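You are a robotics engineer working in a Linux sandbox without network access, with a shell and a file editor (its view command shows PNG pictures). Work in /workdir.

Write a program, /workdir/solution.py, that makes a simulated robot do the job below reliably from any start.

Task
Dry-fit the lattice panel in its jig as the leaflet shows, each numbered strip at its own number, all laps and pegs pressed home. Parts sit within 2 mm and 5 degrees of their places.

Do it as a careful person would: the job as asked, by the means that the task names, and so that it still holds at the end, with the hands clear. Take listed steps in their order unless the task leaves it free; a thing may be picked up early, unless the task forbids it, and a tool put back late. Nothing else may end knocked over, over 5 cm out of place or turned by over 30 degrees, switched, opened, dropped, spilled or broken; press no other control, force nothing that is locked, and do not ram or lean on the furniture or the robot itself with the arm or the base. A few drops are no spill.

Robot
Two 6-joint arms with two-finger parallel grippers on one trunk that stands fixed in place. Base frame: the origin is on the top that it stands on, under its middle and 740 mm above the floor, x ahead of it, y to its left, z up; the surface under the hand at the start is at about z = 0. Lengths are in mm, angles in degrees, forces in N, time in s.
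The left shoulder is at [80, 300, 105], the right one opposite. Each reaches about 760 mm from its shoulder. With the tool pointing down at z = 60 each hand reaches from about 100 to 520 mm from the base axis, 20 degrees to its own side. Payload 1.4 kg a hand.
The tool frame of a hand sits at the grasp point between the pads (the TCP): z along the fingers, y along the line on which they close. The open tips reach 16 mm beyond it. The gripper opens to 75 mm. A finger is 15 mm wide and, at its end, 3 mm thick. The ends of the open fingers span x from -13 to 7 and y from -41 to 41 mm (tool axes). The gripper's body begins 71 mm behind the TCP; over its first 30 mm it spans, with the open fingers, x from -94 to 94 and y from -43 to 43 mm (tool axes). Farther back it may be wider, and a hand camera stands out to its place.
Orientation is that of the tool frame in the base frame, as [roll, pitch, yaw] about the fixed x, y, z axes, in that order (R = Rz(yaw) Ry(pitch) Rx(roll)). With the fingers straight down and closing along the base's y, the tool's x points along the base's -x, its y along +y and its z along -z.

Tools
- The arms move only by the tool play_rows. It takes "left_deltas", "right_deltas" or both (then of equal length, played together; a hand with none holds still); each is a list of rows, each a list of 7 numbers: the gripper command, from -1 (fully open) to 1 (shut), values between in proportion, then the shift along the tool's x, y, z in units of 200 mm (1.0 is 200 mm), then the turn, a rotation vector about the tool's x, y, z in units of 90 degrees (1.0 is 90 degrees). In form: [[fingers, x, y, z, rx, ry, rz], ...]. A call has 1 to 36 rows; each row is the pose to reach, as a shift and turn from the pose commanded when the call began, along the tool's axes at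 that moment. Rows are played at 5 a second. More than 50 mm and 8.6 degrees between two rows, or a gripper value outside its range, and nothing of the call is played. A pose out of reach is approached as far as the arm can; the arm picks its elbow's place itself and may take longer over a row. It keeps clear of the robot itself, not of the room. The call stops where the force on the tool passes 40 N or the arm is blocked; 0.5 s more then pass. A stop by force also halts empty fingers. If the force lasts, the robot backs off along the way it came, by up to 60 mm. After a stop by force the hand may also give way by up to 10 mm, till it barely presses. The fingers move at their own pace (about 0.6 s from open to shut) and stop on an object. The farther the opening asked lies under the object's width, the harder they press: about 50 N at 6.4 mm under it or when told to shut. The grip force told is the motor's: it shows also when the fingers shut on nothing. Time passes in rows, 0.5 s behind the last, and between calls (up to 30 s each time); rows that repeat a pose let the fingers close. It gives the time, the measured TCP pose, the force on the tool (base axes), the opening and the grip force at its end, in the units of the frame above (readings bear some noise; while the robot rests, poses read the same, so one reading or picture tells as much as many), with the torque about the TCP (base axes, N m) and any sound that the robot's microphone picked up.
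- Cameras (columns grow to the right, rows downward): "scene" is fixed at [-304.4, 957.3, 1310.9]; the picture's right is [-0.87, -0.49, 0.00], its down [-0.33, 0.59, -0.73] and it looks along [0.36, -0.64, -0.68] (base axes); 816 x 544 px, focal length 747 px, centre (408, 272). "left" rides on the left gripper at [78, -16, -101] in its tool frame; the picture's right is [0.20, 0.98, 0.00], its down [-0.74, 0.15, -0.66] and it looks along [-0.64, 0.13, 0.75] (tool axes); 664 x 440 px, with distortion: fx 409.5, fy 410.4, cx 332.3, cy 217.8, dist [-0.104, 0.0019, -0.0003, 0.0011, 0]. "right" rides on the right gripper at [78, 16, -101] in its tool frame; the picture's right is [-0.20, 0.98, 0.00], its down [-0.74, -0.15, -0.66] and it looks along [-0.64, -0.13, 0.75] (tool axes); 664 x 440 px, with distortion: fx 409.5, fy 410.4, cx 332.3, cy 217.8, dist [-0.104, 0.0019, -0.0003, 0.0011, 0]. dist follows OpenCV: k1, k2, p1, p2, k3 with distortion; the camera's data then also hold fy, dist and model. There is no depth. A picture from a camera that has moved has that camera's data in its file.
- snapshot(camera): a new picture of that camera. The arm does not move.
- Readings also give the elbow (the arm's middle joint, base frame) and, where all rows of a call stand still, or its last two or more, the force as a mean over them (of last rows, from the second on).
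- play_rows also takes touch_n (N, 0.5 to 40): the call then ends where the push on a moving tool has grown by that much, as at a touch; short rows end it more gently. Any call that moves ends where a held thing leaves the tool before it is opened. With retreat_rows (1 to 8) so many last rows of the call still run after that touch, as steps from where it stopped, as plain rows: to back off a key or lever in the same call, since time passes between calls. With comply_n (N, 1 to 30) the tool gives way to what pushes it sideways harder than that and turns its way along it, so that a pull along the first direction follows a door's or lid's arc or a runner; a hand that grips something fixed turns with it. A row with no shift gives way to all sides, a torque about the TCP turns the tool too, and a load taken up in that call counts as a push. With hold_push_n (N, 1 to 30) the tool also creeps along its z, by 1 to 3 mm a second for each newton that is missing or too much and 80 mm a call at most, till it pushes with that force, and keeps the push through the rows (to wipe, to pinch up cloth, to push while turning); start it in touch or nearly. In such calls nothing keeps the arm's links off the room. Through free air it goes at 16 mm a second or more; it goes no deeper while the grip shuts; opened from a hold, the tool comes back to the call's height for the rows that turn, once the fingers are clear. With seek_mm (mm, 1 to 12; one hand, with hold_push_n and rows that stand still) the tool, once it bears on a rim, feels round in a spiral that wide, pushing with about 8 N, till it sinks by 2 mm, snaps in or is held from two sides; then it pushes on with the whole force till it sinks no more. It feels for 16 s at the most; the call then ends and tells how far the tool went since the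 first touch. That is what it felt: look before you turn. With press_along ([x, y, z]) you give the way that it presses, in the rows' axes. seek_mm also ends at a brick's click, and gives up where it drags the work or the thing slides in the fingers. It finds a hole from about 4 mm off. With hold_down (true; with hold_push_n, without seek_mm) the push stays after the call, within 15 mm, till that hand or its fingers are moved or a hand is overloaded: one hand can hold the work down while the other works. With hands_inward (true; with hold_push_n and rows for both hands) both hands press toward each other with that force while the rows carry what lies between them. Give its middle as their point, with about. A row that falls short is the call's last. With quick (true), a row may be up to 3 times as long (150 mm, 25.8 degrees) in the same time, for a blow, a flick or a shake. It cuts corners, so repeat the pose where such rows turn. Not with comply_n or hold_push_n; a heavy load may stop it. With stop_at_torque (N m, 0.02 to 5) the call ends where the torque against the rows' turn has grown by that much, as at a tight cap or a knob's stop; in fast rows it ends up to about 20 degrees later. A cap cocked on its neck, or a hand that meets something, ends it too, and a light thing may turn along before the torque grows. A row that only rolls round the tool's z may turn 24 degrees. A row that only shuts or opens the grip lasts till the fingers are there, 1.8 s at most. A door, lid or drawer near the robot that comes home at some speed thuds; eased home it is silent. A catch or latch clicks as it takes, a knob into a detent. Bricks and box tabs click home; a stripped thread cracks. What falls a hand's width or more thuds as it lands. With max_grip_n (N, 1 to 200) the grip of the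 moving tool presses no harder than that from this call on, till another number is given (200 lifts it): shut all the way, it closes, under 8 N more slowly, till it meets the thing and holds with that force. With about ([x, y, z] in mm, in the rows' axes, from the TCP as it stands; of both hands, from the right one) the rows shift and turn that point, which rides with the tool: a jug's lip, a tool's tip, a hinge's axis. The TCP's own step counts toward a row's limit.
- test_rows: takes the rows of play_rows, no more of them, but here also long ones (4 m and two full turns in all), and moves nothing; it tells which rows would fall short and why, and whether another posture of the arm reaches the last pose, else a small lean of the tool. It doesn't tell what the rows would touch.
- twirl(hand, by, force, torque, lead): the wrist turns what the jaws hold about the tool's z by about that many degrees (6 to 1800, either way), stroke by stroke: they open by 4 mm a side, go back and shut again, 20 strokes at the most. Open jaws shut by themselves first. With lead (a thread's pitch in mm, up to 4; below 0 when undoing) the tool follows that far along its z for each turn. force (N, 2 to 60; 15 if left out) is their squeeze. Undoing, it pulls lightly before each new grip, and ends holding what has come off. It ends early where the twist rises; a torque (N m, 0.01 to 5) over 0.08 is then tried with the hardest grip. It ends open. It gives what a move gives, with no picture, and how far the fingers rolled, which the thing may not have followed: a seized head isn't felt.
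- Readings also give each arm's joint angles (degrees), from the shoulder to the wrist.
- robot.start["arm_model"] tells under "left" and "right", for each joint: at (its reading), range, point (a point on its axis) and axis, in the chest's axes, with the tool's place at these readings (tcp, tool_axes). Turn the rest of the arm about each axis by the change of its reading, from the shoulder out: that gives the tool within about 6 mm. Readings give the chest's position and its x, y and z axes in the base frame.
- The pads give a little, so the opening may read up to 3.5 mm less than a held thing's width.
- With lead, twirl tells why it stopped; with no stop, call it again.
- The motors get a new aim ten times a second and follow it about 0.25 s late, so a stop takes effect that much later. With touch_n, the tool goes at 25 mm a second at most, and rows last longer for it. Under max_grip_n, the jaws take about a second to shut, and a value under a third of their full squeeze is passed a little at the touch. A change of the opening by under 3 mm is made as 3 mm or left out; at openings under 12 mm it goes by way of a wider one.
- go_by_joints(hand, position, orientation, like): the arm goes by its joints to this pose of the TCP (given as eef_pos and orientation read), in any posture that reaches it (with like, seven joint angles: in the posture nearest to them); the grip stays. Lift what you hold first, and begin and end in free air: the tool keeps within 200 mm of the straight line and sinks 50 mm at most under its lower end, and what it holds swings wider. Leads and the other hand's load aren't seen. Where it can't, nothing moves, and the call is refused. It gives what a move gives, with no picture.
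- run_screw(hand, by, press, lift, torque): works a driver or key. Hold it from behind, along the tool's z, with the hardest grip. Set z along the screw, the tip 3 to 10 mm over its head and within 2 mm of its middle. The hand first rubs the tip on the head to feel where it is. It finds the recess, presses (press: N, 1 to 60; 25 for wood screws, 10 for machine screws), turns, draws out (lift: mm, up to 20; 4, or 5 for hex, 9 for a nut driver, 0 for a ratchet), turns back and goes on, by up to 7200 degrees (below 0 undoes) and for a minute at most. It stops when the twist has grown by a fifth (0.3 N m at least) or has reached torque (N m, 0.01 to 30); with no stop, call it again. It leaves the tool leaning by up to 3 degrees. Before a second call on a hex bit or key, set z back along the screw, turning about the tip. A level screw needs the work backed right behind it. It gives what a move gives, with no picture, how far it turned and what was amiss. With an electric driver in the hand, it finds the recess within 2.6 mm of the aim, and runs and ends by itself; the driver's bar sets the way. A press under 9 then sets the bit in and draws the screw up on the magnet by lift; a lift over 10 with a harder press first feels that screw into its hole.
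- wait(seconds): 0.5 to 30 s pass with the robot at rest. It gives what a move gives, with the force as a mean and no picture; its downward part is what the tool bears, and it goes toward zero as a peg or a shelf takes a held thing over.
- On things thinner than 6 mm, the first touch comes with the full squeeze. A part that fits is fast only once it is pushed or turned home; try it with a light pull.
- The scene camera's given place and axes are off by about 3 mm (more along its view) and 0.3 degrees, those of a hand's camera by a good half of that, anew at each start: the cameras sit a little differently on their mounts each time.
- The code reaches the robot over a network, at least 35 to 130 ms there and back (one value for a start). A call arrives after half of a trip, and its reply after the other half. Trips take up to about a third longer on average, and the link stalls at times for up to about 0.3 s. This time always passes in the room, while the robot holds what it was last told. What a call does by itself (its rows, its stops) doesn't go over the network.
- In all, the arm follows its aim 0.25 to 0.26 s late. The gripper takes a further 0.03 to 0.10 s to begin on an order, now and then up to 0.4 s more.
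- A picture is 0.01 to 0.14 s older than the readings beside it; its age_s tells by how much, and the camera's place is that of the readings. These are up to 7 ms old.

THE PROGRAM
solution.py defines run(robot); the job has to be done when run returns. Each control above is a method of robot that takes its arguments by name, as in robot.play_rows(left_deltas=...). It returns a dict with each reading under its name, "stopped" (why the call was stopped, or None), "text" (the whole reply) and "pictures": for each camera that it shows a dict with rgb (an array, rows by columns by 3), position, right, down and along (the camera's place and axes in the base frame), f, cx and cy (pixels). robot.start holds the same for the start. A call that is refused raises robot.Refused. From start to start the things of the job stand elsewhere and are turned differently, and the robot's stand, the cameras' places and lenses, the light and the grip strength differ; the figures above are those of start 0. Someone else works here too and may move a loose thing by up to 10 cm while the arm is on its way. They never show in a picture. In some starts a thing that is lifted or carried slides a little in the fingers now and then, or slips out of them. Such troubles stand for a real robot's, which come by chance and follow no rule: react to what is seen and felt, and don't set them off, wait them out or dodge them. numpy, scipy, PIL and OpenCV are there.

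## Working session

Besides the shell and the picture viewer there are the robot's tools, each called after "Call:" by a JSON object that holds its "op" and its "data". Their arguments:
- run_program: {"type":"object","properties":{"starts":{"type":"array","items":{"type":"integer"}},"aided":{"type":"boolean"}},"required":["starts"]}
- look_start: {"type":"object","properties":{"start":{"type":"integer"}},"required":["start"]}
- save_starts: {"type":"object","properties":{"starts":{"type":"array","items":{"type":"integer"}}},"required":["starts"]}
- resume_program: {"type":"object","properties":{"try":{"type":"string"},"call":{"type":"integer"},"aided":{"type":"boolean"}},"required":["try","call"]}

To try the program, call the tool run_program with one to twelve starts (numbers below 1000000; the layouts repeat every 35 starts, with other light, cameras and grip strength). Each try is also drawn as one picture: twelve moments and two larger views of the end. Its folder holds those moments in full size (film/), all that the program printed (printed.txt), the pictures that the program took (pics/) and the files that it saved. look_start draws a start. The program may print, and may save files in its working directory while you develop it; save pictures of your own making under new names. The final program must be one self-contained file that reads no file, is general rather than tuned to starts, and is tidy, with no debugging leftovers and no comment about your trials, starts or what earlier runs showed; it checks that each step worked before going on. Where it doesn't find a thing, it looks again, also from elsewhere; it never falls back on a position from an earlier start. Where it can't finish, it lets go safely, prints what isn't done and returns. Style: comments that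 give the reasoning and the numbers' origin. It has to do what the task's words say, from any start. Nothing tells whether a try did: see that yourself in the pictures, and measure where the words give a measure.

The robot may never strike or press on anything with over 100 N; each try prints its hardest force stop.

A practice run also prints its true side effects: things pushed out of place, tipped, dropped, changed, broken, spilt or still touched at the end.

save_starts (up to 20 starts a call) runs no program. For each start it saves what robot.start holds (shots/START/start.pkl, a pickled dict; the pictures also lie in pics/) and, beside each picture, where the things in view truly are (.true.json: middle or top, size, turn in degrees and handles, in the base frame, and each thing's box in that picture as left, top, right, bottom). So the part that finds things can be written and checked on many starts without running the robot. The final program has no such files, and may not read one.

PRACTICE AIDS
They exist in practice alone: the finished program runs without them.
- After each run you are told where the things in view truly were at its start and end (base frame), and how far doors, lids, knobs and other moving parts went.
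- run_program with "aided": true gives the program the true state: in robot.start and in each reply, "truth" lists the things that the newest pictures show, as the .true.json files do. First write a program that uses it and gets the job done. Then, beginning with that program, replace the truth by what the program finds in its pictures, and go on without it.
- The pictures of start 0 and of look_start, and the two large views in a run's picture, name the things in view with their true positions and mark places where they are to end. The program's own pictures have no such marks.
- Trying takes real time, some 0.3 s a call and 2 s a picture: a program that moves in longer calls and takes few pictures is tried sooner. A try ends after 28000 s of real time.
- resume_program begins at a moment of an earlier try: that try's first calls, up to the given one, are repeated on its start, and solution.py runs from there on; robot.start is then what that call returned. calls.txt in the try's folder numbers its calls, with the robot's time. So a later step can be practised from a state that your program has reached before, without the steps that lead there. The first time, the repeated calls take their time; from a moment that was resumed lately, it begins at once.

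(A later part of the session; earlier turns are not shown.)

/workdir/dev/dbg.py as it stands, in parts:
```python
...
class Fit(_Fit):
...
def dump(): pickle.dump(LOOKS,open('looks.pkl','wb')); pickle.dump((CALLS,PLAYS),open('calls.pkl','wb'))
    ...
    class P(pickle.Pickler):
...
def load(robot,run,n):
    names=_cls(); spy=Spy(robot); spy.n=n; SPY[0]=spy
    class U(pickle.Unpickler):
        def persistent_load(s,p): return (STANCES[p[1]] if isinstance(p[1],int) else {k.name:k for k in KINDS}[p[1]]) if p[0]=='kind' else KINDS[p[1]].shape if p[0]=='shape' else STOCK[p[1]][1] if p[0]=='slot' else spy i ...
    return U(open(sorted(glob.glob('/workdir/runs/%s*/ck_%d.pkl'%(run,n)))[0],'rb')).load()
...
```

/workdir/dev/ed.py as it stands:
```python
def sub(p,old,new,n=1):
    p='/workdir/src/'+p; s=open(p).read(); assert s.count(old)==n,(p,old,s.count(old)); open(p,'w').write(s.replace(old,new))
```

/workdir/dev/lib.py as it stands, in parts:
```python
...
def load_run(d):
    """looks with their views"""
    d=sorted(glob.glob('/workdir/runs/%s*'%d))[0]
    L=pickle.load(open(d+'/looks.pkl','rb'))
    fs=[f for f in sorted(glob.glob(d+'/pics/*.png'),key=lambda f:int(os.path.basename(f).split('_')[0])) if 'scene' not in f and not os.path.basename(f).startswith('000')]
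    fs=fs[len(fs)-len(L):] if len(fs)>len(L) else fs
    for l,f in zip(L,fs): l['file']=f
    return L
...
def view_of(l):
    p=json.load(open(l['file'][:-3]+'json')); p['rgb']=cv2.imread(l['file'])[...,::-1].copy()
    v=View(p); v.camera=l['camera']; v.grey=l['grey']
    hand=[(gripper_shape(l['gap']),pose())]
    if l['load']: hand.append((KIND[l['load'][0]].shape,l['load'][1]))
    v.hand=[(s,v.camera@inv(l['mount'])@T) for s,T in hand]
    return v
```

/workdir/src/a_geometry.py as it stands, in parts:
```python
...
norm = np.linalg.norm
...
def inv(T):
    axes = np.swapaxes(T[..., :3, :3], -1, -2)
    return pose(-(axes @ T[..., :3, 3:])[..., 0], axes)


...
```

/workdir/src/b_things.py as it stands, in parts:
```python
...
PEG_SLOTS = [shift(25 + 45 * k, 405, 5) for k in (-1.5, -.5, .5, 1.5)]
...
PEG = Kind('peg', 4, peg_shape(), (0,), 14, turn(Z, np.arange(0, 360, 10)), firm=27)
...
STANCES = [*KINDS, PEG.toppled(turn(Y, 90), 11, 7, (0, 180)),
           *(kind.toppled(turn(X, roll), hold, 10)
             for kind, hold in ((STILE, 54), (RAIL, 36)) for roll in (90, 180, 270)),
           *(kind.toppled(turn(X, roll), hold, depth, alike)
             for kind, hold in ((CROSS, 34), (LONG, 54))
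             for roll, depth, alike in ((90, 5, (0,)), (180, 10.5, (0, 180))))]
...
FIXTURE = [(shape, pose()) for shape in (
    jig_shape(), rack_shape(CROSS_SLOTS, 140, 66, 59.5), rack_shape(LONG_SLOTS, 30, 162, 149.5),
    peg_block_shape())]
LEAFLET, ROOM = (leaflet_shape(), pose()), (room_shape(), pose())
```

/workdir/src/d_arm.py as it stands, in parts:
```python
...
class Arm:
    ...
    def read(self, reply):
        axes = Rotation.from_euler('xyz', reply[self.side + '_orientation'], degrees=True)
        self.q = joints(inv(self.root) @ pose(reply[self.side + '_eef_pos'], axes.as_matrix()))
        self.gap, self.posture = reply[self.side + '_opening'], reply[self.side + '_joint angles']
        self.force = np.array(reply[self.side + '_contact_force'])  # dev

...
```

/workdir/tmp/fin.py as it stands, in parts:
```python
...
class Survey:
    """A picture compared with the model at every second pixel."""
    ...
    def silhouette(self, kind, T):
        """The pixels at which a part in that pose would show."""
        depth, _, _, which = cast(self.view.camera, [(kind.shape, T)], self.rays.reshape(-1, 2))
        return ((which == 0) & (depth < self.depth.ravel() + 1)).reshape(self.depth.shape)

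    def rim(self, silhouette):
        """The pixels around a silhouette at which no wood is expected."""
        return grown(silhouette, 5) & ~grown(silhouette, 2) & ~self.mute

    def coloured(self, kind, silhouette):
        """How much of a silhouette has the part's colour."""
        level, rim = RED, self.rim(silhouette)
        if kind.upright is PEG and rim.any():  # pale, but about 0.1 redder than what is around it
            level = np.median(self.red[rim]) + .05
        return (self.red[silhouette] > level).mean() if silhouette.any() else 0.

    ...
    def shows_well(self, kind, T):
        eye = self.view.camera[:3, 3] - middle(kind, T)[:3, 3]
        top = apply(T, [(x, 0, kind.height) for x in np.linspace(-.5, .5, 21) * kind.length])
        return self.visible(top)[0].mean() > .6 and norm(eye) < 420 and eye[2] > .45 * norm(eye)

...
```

View /workdir/tmp/a.png

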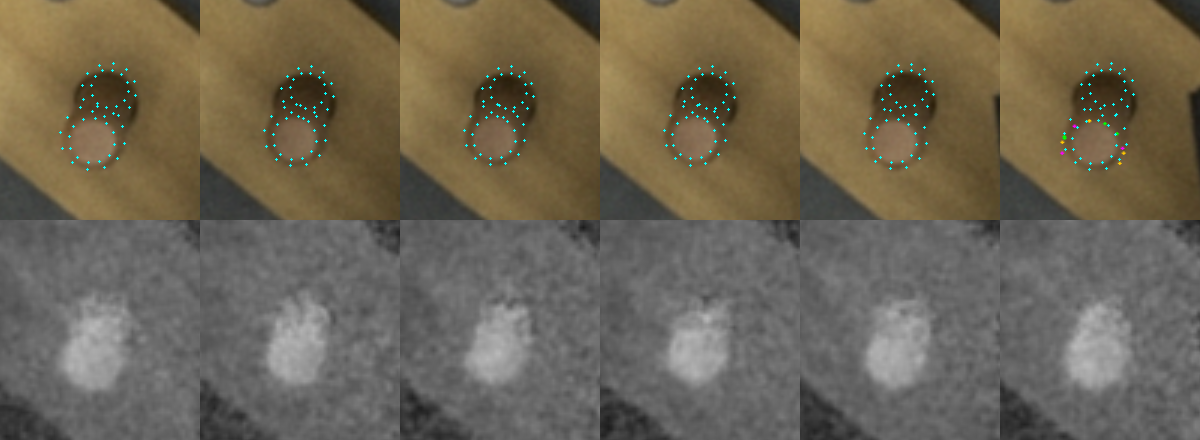

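```bash
cd /workdir && cat > tmp/p2.py <<'E'
exec(open('/workdir/dev/lib.py').read())
out=[]
for d in sorted(glob.glob('/workdir/runs/03[5-7]_*'))[int(sys.argv[1])::2]:
    L=load_run(os.path.basename(d))
    last={k:max([i for i,l in enumerate(L) if any(P is not None and norm(P[:3,3]-T[:3,3])<5 for _,P,_ in l['parts'])],default=-1) for k,T in enumerate(PEG_SLOTS)}
    for i,l in enumerate(L):
        if i<3 or not l['anchored']: continue
        cam=l['camera']
        ks=[k for k,T in enumerate(PEG_SLOTS) if norm(cam[:3,3]-T[:3,3])<420 and (lambda p:p[2]>30 and abs(p[0]/p[2])<.85 and abs(p[1]/p[2])<.56)((inv(cam)@T)[:3,3])]
        if not ks or i>max(last.values())+12: continue
        v=view_of(l)
        things=FIXTURE+[LEAFLET]+[(STANCES[k].shape,P) for k,P,f in l['parts'] if P is not None and STANCES[k] is not PEG]
        s=Survey(v,things)
        for k in ks:
            T=PEG_SLOTS[k]
            if last[k]<0 or not s.shows_well(PEG,T): continue
            sil=s.silhouette(PEG,T); rim=s.rim(sil)
            if not rim.any(): continue
            out.append((os.path.basename(d),l['n'],k,i<=last[k],s.coloured(PEG,sil),np.median(s.red[sil])-np.median(s.red[rim]),sil.sum()))
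pickle.dump(out,open('/workdir/tmp/p2_%s.pkl'%sys.argv[1],'wb'))
E
(OMP_NUM_THREADS=1 python3 tmp/p2.py 0 & OMP_NUM_THREADS=1 python3 tmp/p2.py 1; wait); python3 - <<'E'
import pickle,numpy as np
o=pickle.load(open('/workdir/tmp/p2_0.pkl','rb'))+pickle.load(open('/workdir/tmp/p2_1.pkl','rb'))
for f in (True,False):
    a=[x for x in o if x[3]==f]; print(f,len(a),np.percentile([x[4] for x in a],(0,1,5,25,50,75,95,99,100)).round(2))
    for x in sorted(a,key=lambda x:x[4]*(1 if f else -1))[:8]: print('  ',x[:3],round(x[4],2),round(float(x[5]),3),x[6])
E
```

```text
True 444 [0.7  0.74 0.81 0.89 0.92 0.95 0.98 1.   1.  ]
   ('036_start50', 19, 2) 0.7 0.093 63
   ('037_start65', 267, 2) 0.7 0.066 357
   ('037_start56', 398, 0) 0.72 0.067 124
   ('037_start56', 383, 0) 0.73 0.068 123
   ('036_start50', 19, 3) 0.74 0.111 62
   ('037_start65', 293, 1) 0.75 0.071 251
   ('036_start53', 24, 1) 0.75 0.08 67
   ('037_start56', 290, 0) 0.75 0.068 141
False 140 [0.   0.   0.   0.05 0.1  0.17 0.3  0.46 0.49]
   ('037_start56', 391, 2) 0.49 0.042 69
   ('037_start56', 391, 1) 0.49 0.04 65
   ('037_start61', 239, 1) 0.41 0.023 419
   ('037_start56', 354, 2) 0.37 0.009 187
   ('037_start56', 351, 2) 0.37 0.031 43
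   ('037_start56', 361, 2) 0.37 0.004 187
   ('037_start56', 361, 3) 0.31 0.006 235
   ('037_start56', 302, 2) 0.3 0.013 216
```

```bash
cd /workdir && ls src dev && grep -n "is PEG" src/*.py
```

```text
dev:
base.py
boot.py
build.sh
cal0.py
dbg.py
e1.py
e2.py
e3.py
e4.py
ed.py
final.sh
fing.py
geo0.py
geo1.py
geo2.py
geo3.py
kin0.py
lib.py
lint.py
mock.py
mont.py
ovl.py
pegs.py
rect.py
stat.py
tri.py
vis0.py
x1.py
x2.py
x3.py
x4.py
x5.py
x6.py
x7.py
x8.py
xlib.py

src:
a_geometry.py
b_things.py
c_vision.py
d_arm.py
e_finding.py
f_planning.py
g_workshop.py
h_handling.py
j_job.py
src/e_finding.py:105:        if kind.upright is PEG and rim.any():  # pale, but about 0.1 redder than what is around it
src/e_finding.py:127:        share, colour = (.2, .8) if kind.upright is PEG else (.4, .95)
src/f_planning.py:113:    if kind is PEG:
src/g_workshop.py:212:        stances = [kind for kind in STANCES if (kind.upright is PEG) == pale
src/g_workshop.py:252:            spread = (.3 if kind is PEG else 1.2, .4, .4, .3, .3, .3)
src/g_workshop.py:263:        presumed = sum(shape is PEG.shape for shape, _ in self.unseen)
src/j_job.py:118:                if step.kind is PEG or stuck in (4, 7):
src/j_job.py:152:                if arm.offset(T)[Z] < (13 if part.kind is PEG else 3):
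src/j_job.py:171:            priors[part] = variances(.4, .4, 3, .3, .5 if part.kind is PEG else 170 / half, .15)
src/j_job.py:224:                 and (part.kind is not PEG or step.kind is PEG or part in self.proud)]
src/j_job.py:230:                if part.kind is PEG:  # hard to see against the frame, so touch decides
```

```bash
cd /workdir && cat src/e_finding.py
```

```text
# ------------------------------------------------------------------------------------------------
# Finding the jig and the parts in a picture
# ------------------------------------------------------------------------------------------------

RED = .18          # halfway between the redness of the parts and that of everything else
STOCK = [(kind.shape, slot) for kind, slots in SLOTS.items() for slot in slots]


def grown(mask, pixels):
    return cv2.dilate(mask.astype('u1'), np.ones((2 * pixels + 1,) * 2)) > 0


def find_jig(view):
    """The jig's pose in the base frame from a scene picture, or None."""
    cell, half = 5, 100  # a plan of the bench in cells of 5 mm, and the template's half size
    xs, ys = np.arange(-700, 1200, cell), np.arange(-1100, 1100, cell)
    plan = np.stack(np.broadcast_arrays(xs[:, None], ys, FLOOR), -1)
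    xy = view.project(plan)[0]
    seen = view.inside(xy)
    # Most of what lies before the robot is bare bench.
    before = seen & (np.abs(plan[..., 0] - 250) < 300) & (np.abs(plan[..., 1]) < 450)
    view.grey = np.median(view.sample(view.hue, xy)[before], 0)
    yellow = (view.sample(view.yellowness(), xy).clip(0, .35) * seen).astype('f4')
    cells = np.stack(np.meshgrid(*[np.arange(-half, half + 1)] * 2, indexing='ij'), -1)
    above = shift(z=1e5) @ turn(X, 180)
    material = cast(above, FIXTURE, cells.reshape(-1, 2) * (1, -1) * cell / 1e5)[1]
    template = np.select([material == PINE, material == PLY], [1, .45]).reshape(cells.shape[:2])
    template = (template - cv2.GaussianBlur(template, (0, 0), 6)).astype('f4')
    found = []
    for yaw in range(0, 360, 3):
        turned = cv2.warpAffine(template, cv2.getRotationMatrix2D((half, half), yaw, 1),
                                template.shape)
        _, score, _, (j, i) = cv2.minMaxLoc(cv2.matchTemplate(yellow, turned, cv2.TM_CCORR))
        found.append((score, xs[i + half], ys[j + half], yaw))
    _, x, y, yaw = max(found)
    jig = shift(x, y) @ turn(Z, yaw)
    view.camera = inv(jig) @ view.told
    fit = Fit(view, FIXTURE, STOCK + [LEAFLET], pose(), variances(5, 5, 2, .2, .2, 1.5))
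    if fit.share < .25:
        return None
    view.camera = inv(fit.move) @ view.camera
    return jig @ fit.move


def middle(kind, T):
    return T @ shift(z=kind.height / 2)


def tilted(T):
    return T[2, 2] < np.cos(np.radians(1))


class Survey:
    """A picture compared with the model at every second pixel."""

    STEP = 2

    def __init__(self, view, things):
        self.view, self.ground, self.things = view, things, things + view.hand
        self.rays = view.grid(self.STEP)
        depth, material, _, _ = cast(view.camera, self.things, self.rays.reshape(-1, 2))
        self.depth, self.material = (a.reshape(self.rays.shape[:2]) for a in (depth, material))
        self.points = apply(view.camera, np.dstack([self.rays * self.depth[..., None], self.depth]))
        self.area = (self.depth * self.STEP / view.f) ** 2  # of a pixel, in square mm
        x0, x1, y0, y1 = BENCH_AREA
        self.on_bench = ((self.points[..., :2] > (x0, y0))
                         & (self.points[..., :2] < (x1, y1))).all(-1)
        bare = self.on_bench & (self.material == BENCH)
        if view.hand and bare.mean() > .04:
            view.grey = np.median(view.hue[::self.STEP, ::self.STEP][bare], 0)
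        self.red = view.redness()[::self.STEP, ::self.STEP]
        # Where the colour tells nothing new: on known wood, the hand, the leaflet, in the dark.
        self.mute = grown(np.isin(self.material, (WOOD, DOWEL, BLACK, PAPER)), 1) \
            | (view.ycc[::self.STEP, ::self.STEP, 0] < 15)

    def evidence(self, pale=False):
        """1 for wood that the model doesn't explain, -2 where there plainly is none, else 0."""
        level = np.where(self.material == BENCH, .08, .115) if pale else RED
        return np.where(self.red > level, 1, -2).astype('f4') * ~self.mute

    def strays(self, pale=False):
        """Masks of the patches of unexplained wood, largest first."""
        wood = (self.evidence(pale) > 0) & self.on_bench
        # The white tallies and the dark notches would cut a strip into pieces.
        size = int(9 * self.view.f / np.median(self.depth) / self.STEP) * 2 + 1
        joined = cv2.morphologyEx(wood.astype('u1'), cv2.MORPH_CLOSE, np.ones((min(size, 9),) * 2))
        count, labels = cv2.connectedComponents(joined)
        areas = np.bincount(labels[wood], self.area[wood], count)
        patches = [wood & (labels == k) for k in np.argsort(-areas) if k and areas[k] > 120]
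        # Colours run into each other, so red wood has a pale fringe.
        return [patch for patch in patches if not pale or (self.red[patch] > .21).mean() < .15]

    def silhouette(self, kind, T):
        """The pixels at which a part in that pose would show."""
        depth, _, _, which = cast(self.view.camera, [(kind.shape, T)], self.rays.reshape(-1, 2))
        return ((which == 0) & (depth < self.depth.ravel() + 1)).reshape(self.depth.shape)

    def rim(self, silhouette):
        """The pixels around a silhouette at which no wood is expected."""
        return grown(silhouette, 5) & ~grown(silhouette, 2) & ~self.mute

    def coloured(self, kind, silhouette):
        """How much of a silhouette has the part's colour."""
        level, rim = RED, self.rim(silhouette)
        if kind.upright is PEG and rim.any():  # pale, but about 0.1 redder than what is around it
            level = np.median(self.red[rim]) + .05
        return (self.red[silhouette] > level).mean() if silhouette.any() else 0.

    def visible(self, points, border=6):
        """Which points are in view and not hidden, and their rows and columns."""
        xy, depth = self.view.project(points)
        spots = (self.view.pixel(xy) / self.STEP).round().astype(int)[..., ::-1]
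        index = tuple(np.moveaxis(spots.clip(0, np.array(self.depth.shape) - 1), -1, 0))
        return self.view.inside(xy, border) & (self.depth[index] > depth - 4), index

    def shows_well(self, kind, T):
        eye = self.view.camera[:3, 3] - middle(kind, T)[:3, 3]
        top = apply(T, [(x, 0, kind.height) for x in np.linspace(-.5, .5, 21) * kind.length])
        return self.visible(top)[0].mean() > .6 and norm(eye) < 420 and eye[2] > .45 * norm(eye)

    def match(self, kind, T, spread):
        """Fits a part near a pose: a score and the fitted pose, or None if it isn't there."""
        fit = Fit(self.view, [(kind.shape, T)], self.things, middle(kind, T), variances(*spread))
        T = fit.move @ T
        # Where few edges are found, the colour has to be all the clearer. A peg is round and as
        # bright as its block, so it may show no edges at all.
        share, colour = (.2, .8) if kind.upright is PEG else (.4, .95)
        if kind.upright is not PEG and (fit.count < 20 or fit.share < .7 * share):
            return None
        if self.coloured(kind, self.silhouette(kind, T)) < (.6 if fit.share > share else colour):
            return None
        return (fit.share - .75 * share) * fit.count, T

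    def directions(self, patch, z, evidence):
        """The three directions along which most of a patch's outline runs, seen from above."""
        outline = patch & grown(evidence < 0, 1)
        points = self.view.on_plane(self.rays[outline], z)
        across = apply(turn(Z, -np.arange(180)), points)[..., 1] / 2.5
        scores = np.array([(np.bincount((row - row.min(initial=0)).astype(int)) ** 2).sum()
                           for row in across])
        peaks = np.flatnonzero(scores == maximum_filter1d(scores, 13, mode='wrap'))
        return peaks[np.argsort(-scores[peaks])[:3]]

    def placements(self, kind, patch, frame, evidence):
        """Where along the axes of frame a part covers most of a patch, and little besides.

        If its ends don't show there are several such poses.
        """
        size = np.array([kind.length, kind.width])
        points = self.view.on_plane(self.rays[patch][::5], frame[2, 3] + kind.height / 2)
        points = apply(inv(frame), points)[:, :2]
        low = np.minimum(points.min(0), points.max(0) - size) - 10
        xs, ys = map(np.arange, low, np.maximum(points.max(0), points.min(0) + size) + 10, (2, 2))
        plan = 0
        for z in (1, kind.height - 1):
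            seen, index = self.visible(apply(frame, np.stack(
                np.broadcast_arrays(xs[:, None], ys, z), -1)), 0)
            plan = plan + evidence[index] * seen
        sums = cv2.matchTemplate(plan, np.ones((size / 2).round().astype(int), 'f4'), cv2.TM_CCORR)
        best = sums.max(1)
        rows = np.flatnonzero((best > best.max() - 3 * kind.width) & (best > 0))
        rows = rows[(rows - best.argmax()) % 6 == 0][:12]
        return [frame @ shift(*low + 2 * np.array([row, sums[row].argmax()]) + size / 2 - 1)
                for row in rows]

    def settled(self, kind, T):
        """The pose in which a part that shows at T would rest on what is under it."""
        xs = np.linspace(-.49, .49, 24) * kind.length
        under = list(itertools.product(xs, np.array([-.3, 0, .3]) * kind.width, [0]))
        eye = self.view.camera[:3, 3]
        for _ in range(2):
            heights = heights_of(self.ground, apply(T, under)).reshape(24, 3).max(1)
            # It lies on two points, one to either side of its middle.
            slopes = (heights[12:] - heights[:12, None]) / (xs[12:] - xs[:12, None])
            levels = heights[12:] - slopes * xs[12:]
            ray = middle(kind, T)[:3, 3] - eye
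            T = pose(ray * (levels.max() - T[2, 3]) / ray[2]) @ T
        return T @ turn(Y, -np.degrees(np.arctan(slopes.flat[levels.argmax()])))

    def ranked(self, guesses, spread, evidence):
        """Fits the guesses (kind, pose) that cover most wood; gives score, kind, pose of each."""
        covers = np.array([(evidence * self.area)[self.silhouette(*guess)].sum()
                           for guess in guesses])
        found = []
        for k in np.argsort(-covers)[:24]:
            kind, T = guesses[k]
            for flip in kind.flips if covers[k] > .6 * covers.max() else ():
                result = self.match(kind, T @ turn(Z, flip), spread)
                found += [(result[0], kind, result[1])] if result else []
        return found

    def explanations(self, patch, stances, pale):
        """The parts that a patch might be: score, kind and pose of each."""
        evidence, guesses = self.evidence(pale), []
        levels = np.unique(np.percentile(self.points[grown(patch, 6), 2], (20, 95)).round())
        for z in levels:
            for yaw in self.directions(patch, z + 8, evidence):
                frame = turn(Z, yaw) @ shift(z=z)
                guesses += [(kind, self.settled(kind, T)) for kind in stances
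                            for T in self.placements(kind, patch, frame, evidence)]
        # On the bench it lies level; on or beside something it may be tilted.
        return self.ranked(guesses, (4, 3, .5, .3, .3, 1.5), evidence) + (
            self.ranked(guesses, (4, 3, 2.5, 8, 1.5, 1.5), evidence) if len(levels) > 1 else [])


def tally_scores(view, T, others):
    """How well 1 to 7 white bars fit the top of a cross strip; None if it doesn't show well."""
    along = np.arange(-14, 14.1, .25)
    points = apply(T, np.stack(np.broadcast_arrays(along, [[-1.5], [0], [1.5]], CROSS.height), -1))
    xy, depth = view.project(points)
    hidden = cast(view.camera, others, xy.reshape(-1, 2))[0] < depth.ravel() - 1
    pixels = norm(view.pixel(xy[1, -1]) - view.pixel(xy[1, 0])) / 28  # per mm along the strip
    steep = view.camera[2, 3] - points[1, 56, 2] > .5 * norm(view.camera[:3, 3] - points[1, 56])
    if hidden.any() or not view.inside(xy).all() or pixels * TALLY < 4 or not steep:
        return None
    profile = view.sample(view.rgb, xy)[..., 2].mean(0)  # white stands out most in blue
    scores = []
    for number in NUMBER_Y:
        bars = TALLY * (np.arange(number) - (number - 1) / 2)
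        # The strip may be a millimetre off along itself; two would turn a bar into a gap.
        trials = [np.exp(-(along[:, None] - bars - slip) ** 2 / (2 * .8 ** 2)).sum(1)
                  for slip in np.arange(-1, 1.1, .25)]
        scores.append(max(np.corrcoef(profile, trial)[0, 1] for trial in trials))
    return np.array(scores)
```

```bash
cd /workdir && python3 - <<'E'
exec(open('/workdir/dev/ed.py').read())
sub('e_finding.py',"share, colour = (.2, .8) if","share, colour = (.2, .65) if")
E
cat src/j_job.py
```

```text
# ------------------------------------------------------------------------------------------------
# The job
# ------------------------------------------------------------------------------------------------

class Step:
    """A step of the leaflet.

    places: pose by number or name. ledges: the heights over its place at which a part may catch.
    aside: how far along its y it is offered, where a chamfer of the jig allows for that.
    """

    def __init__(self, kind, places, ledges, aside=0.):
        self.kind, self.places, self.ledges, self.aside = kind, places, ledges, aside


STEPS = [
    Step(STILE, {'far': shift(67, 0, FLOOR) @ turn(Z, 90),
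                 'near': shift(-67, 0, FLOOR) @ turn(Z, -90)}, (6,), aside=1),
    Step(RAIL, {'right': shift(0, -157, FLOOR),
                'left': shift(0, 157, FLOOR) @ turn(Z, 180)}, (8,), aside=-.3),
    Step(PEG, dict(zip(('far right', 'near right', 'far left', 'near left'), CORNERS)), (16,)),
    Step(CROSS, {number: shift(0, y, FLOOR) for number, y in NUMBER_Y.items()}, (16,)),
    Step(LONG, {'far': shift(PITCH / 2, 0, FLOOR) @ turn(Z, 90),
                'near': shift(-PITCH / 2, 0, FLOOR) @ turn(Z, 90)}, (18, 16, 8.7)),
]


def in_jig(part):
    return (np.abs(part_balls(part.kind, part.pose)[:, :2]) < np.add(POCKET, 10)).all(1).any()


def crowds(part, other):
    ours, theirs = (part_balls(each.kind, each.pose) for each in (part, other))
    return (norm(ours[:, None, :3] - theirs[:, :3], axis=2) - ours[:, 3:] - theirs[:, 3]).min() < 20


class Fitter(Handler):
    """Works held parts into their places by touch, and checks by sight that they are home."""

    def wiggle(self, arm, T, push, side, along=0):
        """Pushes the held part down at T while it is rubbed to and fro, in all directions in turn.

        The wrist gives 4 mm to a newton, so forces decide where the part goes rather than aims.
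        The strokes die away, which leaves it in their middle.
        """
        part, seat = arm.load
        arm.plan = arm.solve(T @ inv(seat), arm.heading)
        t = np.arange(1, 19)
        heading = RANDOM.uniform(0, 2 * np.pi) + t * np.pi / t[-1]
        size = side * np.minimum(t / 3, (t[-1] - t) / 8).clip(0, 1)
        stroke = size * np.sin(t * np.pi / 2)
        twisting = size * np.sin(t * 2 * np.pi / 3) * .3 * part.kind.length / 1000
        arm.exert(T, np.c_[stroke * np.cos(heading) + along, stroke * np.sin(heading),
                           np.full(len(t), -push), twisting])

    def press(self, arm, T, seat, force):
        """Presses down on what is at seat in the tool; returns its height over T after that.

        The push is eased off first, as the arm bends under it in a way that isn't read.
        """
        for push, rows in ((force, 4), (3, 2)):
            here = T @ pose((inv(T) @ arm.tool @ seat)[:3, 3].clip((-1, -1, 0), (1, 1, 99)))
            arm.plan = arm.solve(here @ inv(seat), arm.heading)
            arm.exert(here, np.outer(np.minimum(np.arange(1, rows + 1) / (rows - 1), 1),
                                     (0, 0, -push, 0)))
        return (inv(T) @ arm.tool @ seat)[Z, 3]

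    def tip_in(self, arm, T, attempt):
        """Puts a rail in one end first, and levels it with that end pushed against the stile.

        Slid about level on the laps, it would drag the loose stiles together. In case they have
        moved, further attempts take the ends in turn and begin farther in.
        """
        unseat, ends = inv(arm.load[1]), np.array([-1, 1])
        room = leeway(arm.solve(up(T, 29) @ turn(Y, 5 * ends) @ unseat))
        end = ends[room.argmin() if attempt % 2 and room.min() > 1 else room.argmax()]
        # The high end is turned 1 mm toward the fence, whose chamfer leads it in.
        T = T @ shift(y=-.5) @ turn(Z, .5 * end)
        # Tipped by 5 degrees, the low end comes down on the fence, clear of the stile; from there
        # it is drawn into the corner of the stile's lap and shoulder.
        landing, corner = (T @ shift(*at) @ turn(Y, 5 * end) @ unseat
                           for at in ((-(4 + 3 * attempt) * end, -1.7, 10.4), (0, .3, 7.2)))
        trim = inv(landing) @ arm.descend(landing, (19, 14, 8, 3, 0))
        note('', arm.offset(T))
        arm.exert(T, np.array([(0, 0, -1.5, 0)] * 2))
        if arm.offset(T)[Z] > 12.5:
            raise Trouble('the rail has landed on a stile')
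        arm.exert(T, np.array([(2 * end, 1, -1.2, 0)] * (5 + attempt)), corner @ trim)
        note('>', arm.offset(T))
        arm.exert(T, np.array([(3 * end, -.8, -.5, .05 * end)] * 7), up(T, 2) @ unseat @ trim)
        note('t', arm.offset(T))
        for side in (1.5, 2, 2.5):
            if (height := arm.offset(T)[Z]) > 4.7:
                self.wiggle(arm, up(T, height), 3, side, end)
                note('~', arm.offset(T))
        if arm.offset(T)[Z] > 4.7:
            raise Trouble('the rail has caught on a stile')

    def sink(self, arm, step, T):
        """Works the held part down, ledge by ledge."""
        seat, centre = arm.load[1], np.zeros(2)
        tool = arm.descend(T @ inv(seat), step.ledges[0] + np.array([10, 6, 3]))
        note('', arm.offset(T))
        for ledge in (*step.ledges, 0):
            # On a ledge the height reads up to 2 mm low; 4.5 mm beyond it the push is about 4 N.
            passed = max(ledge - 3.3, 3)
            if arm.offset(T)[Z] > passed:
                arm.move(up(tool, max(ledge - 4.5, -1.5)), step=2.5)
                note('v', arm.offset(T))
            stuck = 0
            while (height := arm.offset(T)[Z]) > passed:
                if stuck == 9:
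                    raise Trouble(f'the {step.kind.name} is stuck {height:.0f} mm over its place')
                self.wiggle(arm, T @ shift(*centre, height), 3, 1.5 + .5 * stuck)
                note('~', arm.offset(T))
                centre = (centre - .4 * arm.offset(T)[:2]).clip(-4, 4)
                if step.kind is PEG or stuck in (4, 7):
                    self.press(arm, T, seat, min(step.kind.firm, 20 + stuck))
                    note('p', arm.offset(T))
                stuck += arm.offset(T)[Z] > height - 1.2

    def press_home(self, arm, step, T):
        """Presses until the height reads well within the task's 2 mm."""
        for _ in range(3):
            height = self.press(arm, T, arm.load[1], step.kind.firm)
            note('P', arm.offset(T))
            if height < 1.2:
                return
            self.wiggle(arm, up(T, height), 5, 3)
        raise Trouble(f'the {step.kind.name} does not go home')

    def fit(self, arm, step, place):
        """Fits the held part and lets go of it. If it sticks, it is lifted and offered again."""
        part, _ = arm.load
        for attempt in range(4):
            T = self.bring(arm, place)
            try:
                if step.kind is RAIL:
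                    self.tip_in(arm, T @ shift(y=step.aside), attempt)
                else:
                    # How a long strip sits along the fingers can't be seen, so that is felt for.
                    along = (0, 3, -3, 0)[attempt] * (step.kind is LONG)
                    self.sink(arm, step, T @ shift(along, step.aside))
                self.press_home(arm, step, T)
                break
            except Trouble as trouble:
                if not arm.holds(part.kind):
                    raise
                # Pulling on a peg that has begun to bind would lift the rail; and what is nearly
                # home may only sit low in the fingers. The inspection sees to both.
                if arm.offset(T)[Z] < (13 if part.kind is PEG else 3):
                    break
                if attempt == 3:
                    raise
                print(f'Trying again, as {trouble}.')
                self.withdraw(arm)
        if step.kind is STILE:  # against its fence, which leaves the most room for the rails
            arm.exert(T, np.array([(0, -3, -1, 0)] * 3))
        part.fitted = True
        self.release(arm, T)

    def seating(self, parts):
        """Measures fitted parts, from as many sides as it takes.

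        Gives for each its twist from its place and the heights of its ends; None if not seen.
        """
        priors, levers, firmness, pulls = {}, {}, {}, {}
        for part in parts:
            half = part.kind.length / 2
            priors[part] = variances(.4, .4, 3, .3, .5 if part.kind is PEG else 170 / half, .15)
            levers[part] = np.array([(0, 0, 1, 0, np.radians(x), 0) for x in (half, -half)])
            firmness[part], pulls[part] = np.linalg.inv(priors[part]), np.zeros(6)

        def doubt(part):
            return (levers[part] @ np.linalg.solve(firmness[part], levers[part].T)).trace() ** .5

        for _ in range(8):
            doubtful = [part for part in parts if doubt(part) > .8]
            if not doubtful:
                break
            points = [apply(part.pose, [(x * part.kind.length, 0, part.kind.height)
                                        for x in (-.45, 0, .45)]) for part in doubtful]
            view = self.look_at(np.vstack(points), distances=(170, 290), variety=.7)
            for part in parts if view.anchored else []:
                others = self.things(part) + view.hand
                fit = Fit(view, [part.thing], others, part.pose, priors[part])
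                if fit.share > .45 and fit.count >= 12:
                    firmness[part] += fit.information
                    pulls[part] += (fit.information + np.linalg.inv(priors[part])) @ fit.x
        twists = {part: np.linalg.solve(firmness[part], pulls[part]) for part in parts}
        trace('seating', *[f'{p.kind.name[:2]}{(levers[p] @ twists[p]).round(1)}{doubt(p):.1f}' for p in parts])
        return {part: (twists[part], levers[part] @ twists[part]) if doubt(part) < 2 else None
                for part in parts}

    def tamp(self, part, x, force):
        """Presses on a fitted part with shut fingertips; returns how high it stands there."""
        spot = part.pose @ shift(x, 0, part.kind.height)
        leans, yaws = (a.ravel() for a in np.meshgrid(range(-10, 41, 10), range(0, 360, 30)))
        # Upright, the tips' middle goes to the spot; leaning, their lower edge does.
        held = (shift(x, 0, part.kind.height) @ turn(Z, yaws) @ DOWN @ turn(Y, -leans)
                @ shift(4 * np.sign(leans), 0, -TIP - np.abs(leans) / 40))
        ways = []
        for arm in self.arms:
            costs, tools, _ = self.ways_to_hold(arm, part, part.pose, held)
            ways += [(cost, arm, tool) for cost, tool in zip(costs + (leans / 20) ** 2, tools)]
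        cost, arm, tool = min(ways, key=lambda way: way[0])
        if np.isinf(cost):
            raise Trouble(f'the {part.kind.name} can not be pressed on')
        self.travel(arm, arm.solve(up(tool, HOVER)), 0)
        self.look(arm)
        arm.move(arm.descend(tool, (22, 17, 14)), step=2.5)
        height = self.press(arm, spot, inv(tool) @ spot, force)
        trace('tamped', part.kind.name, x, height)
        self.withdraw(arm)
        return height

    def inspect(self, step):
        """Checks all that is fitted, and presses home what stands proud.

        A part of this step that still isn't home counts as loose again. Others are returned.
        """
        parts = [part for part in self.parts if part.fitted  # a peg that was home stays there
                 and (part.kind is not PEG or step.kind is PEG or part in self.proud)]
        for last in (False, True):
            seats, parts = self.seating(parts), []
            for part, seat in seats.items():
                if seat and seat[1].max() < 1.3 + .3 * last:  # the task allows 2 mm
                    continue
                if part.kind is PEG:  # hard to see against the frame, so touch decides
                    if not -6 < self.tamp(part, 0, 28) < 1.2:  # any lower, the tips slid off it
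                        parts.append(part)
                    continue
                parts.append(part)
                if seat and not last:
                    for x, height in zip((-.4, .4), seat[1]):
                        if height > 1:
                            self.tamp(part, x * part.kind.length, 15)
        for part in parts:
            if part.kind is step.kind and part.kind is not PEG:
                if seats[part]:
                    part.pose, part.fitted = part.pose @ twist(seats[part][0]), False
                else:
                    self.lose(part)
        return [part for part in parts if part.fitted]


class Builder(Fitter):
    """Follows the leaflet; after any setback it looks again and plans anew."""

    def __init__(self, robot):
        super().__init__(robot)
        self.proud = []  # parts that are in their places, but were not found to be home

    def open_places(self, step):
        return {name: T for name, T in step.places.items()
                if not any(part.fitted and norm(part.pose[:3, 3] - T[:3, 3]) < 12
                           for part in self.parts)}

    def candidates(self, step):
        """The loose parts of a step. If some lie in the jig, and so in the way, only those."""
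        parts = [part for part in self.parts if part.kind.upright is step.kind and not part.fitted]
        self.search(parts)
        if step.kind is CROSS:
            self.read_numbers()
        parts = [part for part in parts if part.loose]
        return [part for part in parts if in_jig(part)] or parts

    def next_move(self, step, parts):
        """The cheapest move toward an open place: part, place, arm, grasp and where to; or None."""
        moves = []
        for name, goal in self.open_places(step).items():
            moves += [(self.plan(part, goal), part, goal) for part in parts
                      if part.kind is step.kind and (step.kind is not CROSS or part.number == name)]
            moves = [move for move in moves if np.isfinite(move[0][0])]
            if moves and not self.setbacks:
                break
        if not moves:
            return None
        (_, arm, grasp, target), part, goal = min(moves, key=lambda move: move[0][0])
        trace('plan', _, part.kind.name, arm.side, untwist(GRASPS[part.kind][0][grasp]), untwist(part.pose), '->', 'goal' if target is goal else 'stop', untwist(target))
        return part, goal, arm, grasp, target

    def stand_down(self, arm):
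        """Stands the held part wherever that is easy."""
        part, seat = arm.load
        spots = self.stopovers(part)
        costs = [self.ways_to_hold(arm, part, up(T, 2.5), inv(seat)[None])[0][0] for T in spots]
        self.set_down(arm, spots[np.argmin(costs + RANDOM.uniform(0, 1, len(costs)))])

    def shift_aside(self, part):
        """Leaves a part upright and in the open, or nearer to that; says whether it could."""
        costs = self.grasp_costs(part, part.pose)
        if np.isinf(costs.min()):
            return self.shove(part)
        costs += RANDOM.uniform(0, 2 * self.setbacks, costs.shape)
        index, grasp = np.unravel_index(costs.argmin(), costs.shape)
        arm = self.arms[index]
        self.pick(part, arm, grasp)
        if part.kind not in KINDS:
            self.hand_over(arm)
            arm = self.other(arm)
        self.stand_down(arm)
        return True

    def advance(self, step):
        """Moves one part, to its place or toward it."""
        parts = self.candidates(step)
        intruders = [part for part in self.parts if part.loose and in_jig(part)
                     and part.kind is not step.kind]
        move = None if intruders else self.next_move(step, parts)
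        if move is None:
            awkward = intruders or [part for part in parts if part.kind is not step.kind
                                    or np.isinf(self.grasp_costs(part, part.pose).min())]
            awkward += [part for part in self.parts if part.loose and part not in awkward
                        and any(crowds(part, each) for each in awkward)]
            if not any(self.shift_aside(part) for part in awkward):
                raise Trouble(f'no {step.kind.name} is found that can be brought to its place')
            return
        part, goal, arm, grasp, target = move
        self.pick(part, arm, grasp)
        if target is goal:
            self.fit(arm, step, goal)
            self.setbacks = 0
        else:
            self.set_down(arm, target)

    def free_hands(self):
        """After a setback: notes what was dropped, and stands down what is still held."""
        for arm in self.arms:
            if arm.load and not arm.holds(arm.load[0].kind):
                part, seat = arm.load
                arm.load, part.pose = None, arm.tool @ seat
                trace('DROPPED', part.kind.name, untwist(part.pose))
                self.lose(part)
                self.scan_scene()
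            if arm.load or arm.tool[2, 3] < 100:
                self.withdraw(arm)
            if arm.load:
                self.stand_down(arm)

    def do(self, step):
        """Works at a step until all its parts are seen to be home."""
        for name, T in step.places.items():
            if Space(None, self.feet()).distance(part_balls(step.kind, T)[:, :3]).min() < -4:
                raise Trouble(f"an arm's foot stands in the place of the {name} {step.kind.name}")
        for _ in range(12 + 6 * step.kind.count):
            try:
                checkpoint(self)
                self.free_hands()
                if self.open_places(step):
                    self.advance(step)
                    continue
                self.proud = self.inspect(step)
                if not self.open_places(step):
                    return
            except (Trouble, ValueError) as trouble:  # numpy raises the latter at an empty search
                print(f'Setback: {trouble}.')
                self.setbacks += 1
                if self.setbacks > 6:
                    break
        raise Trouble(f'the {step.kind.name}s could not be fitted')

    def build(self):
        self.begin()
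        self.search(self.parts)
        for step in STEPS:
            self.do(step)

    def finish(self):
        """Stands down what is held, takes the hands away, and tells what isn't done."""
        if self.base is not None:
            for attempt in range(5):
                try:
                    for arm in self.arms:
                        if arm.load and attempt > 2:
                            self.lay_down(arm)
                    self.free_hands()
                    for arm in self.arms[::(-1) ** attempt]:  # one may be in the other's way
                        self.travel(arm, self.parking(arm), 40, alone=False)
                    break
                except Trouble as trouble:
                    print(f'Setback: {trouble}.')
        undone = [f'{step.kind.name} ({name})' for step in STEPS for name in self.open_places(step)]
        undone += [f'a {part.kind.name} may not be home' for part in self.proud]
        print(f'Not done: {", ".join(undone)}.' if undone else 'The panel is fitted.')


def run(robot):
    builder = Builder(robot)
    try:
        builder.build()
    except Trouble as trouble:
        print(f'Giving up: {trouble}.')
    finally:
        builder.finish()
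```

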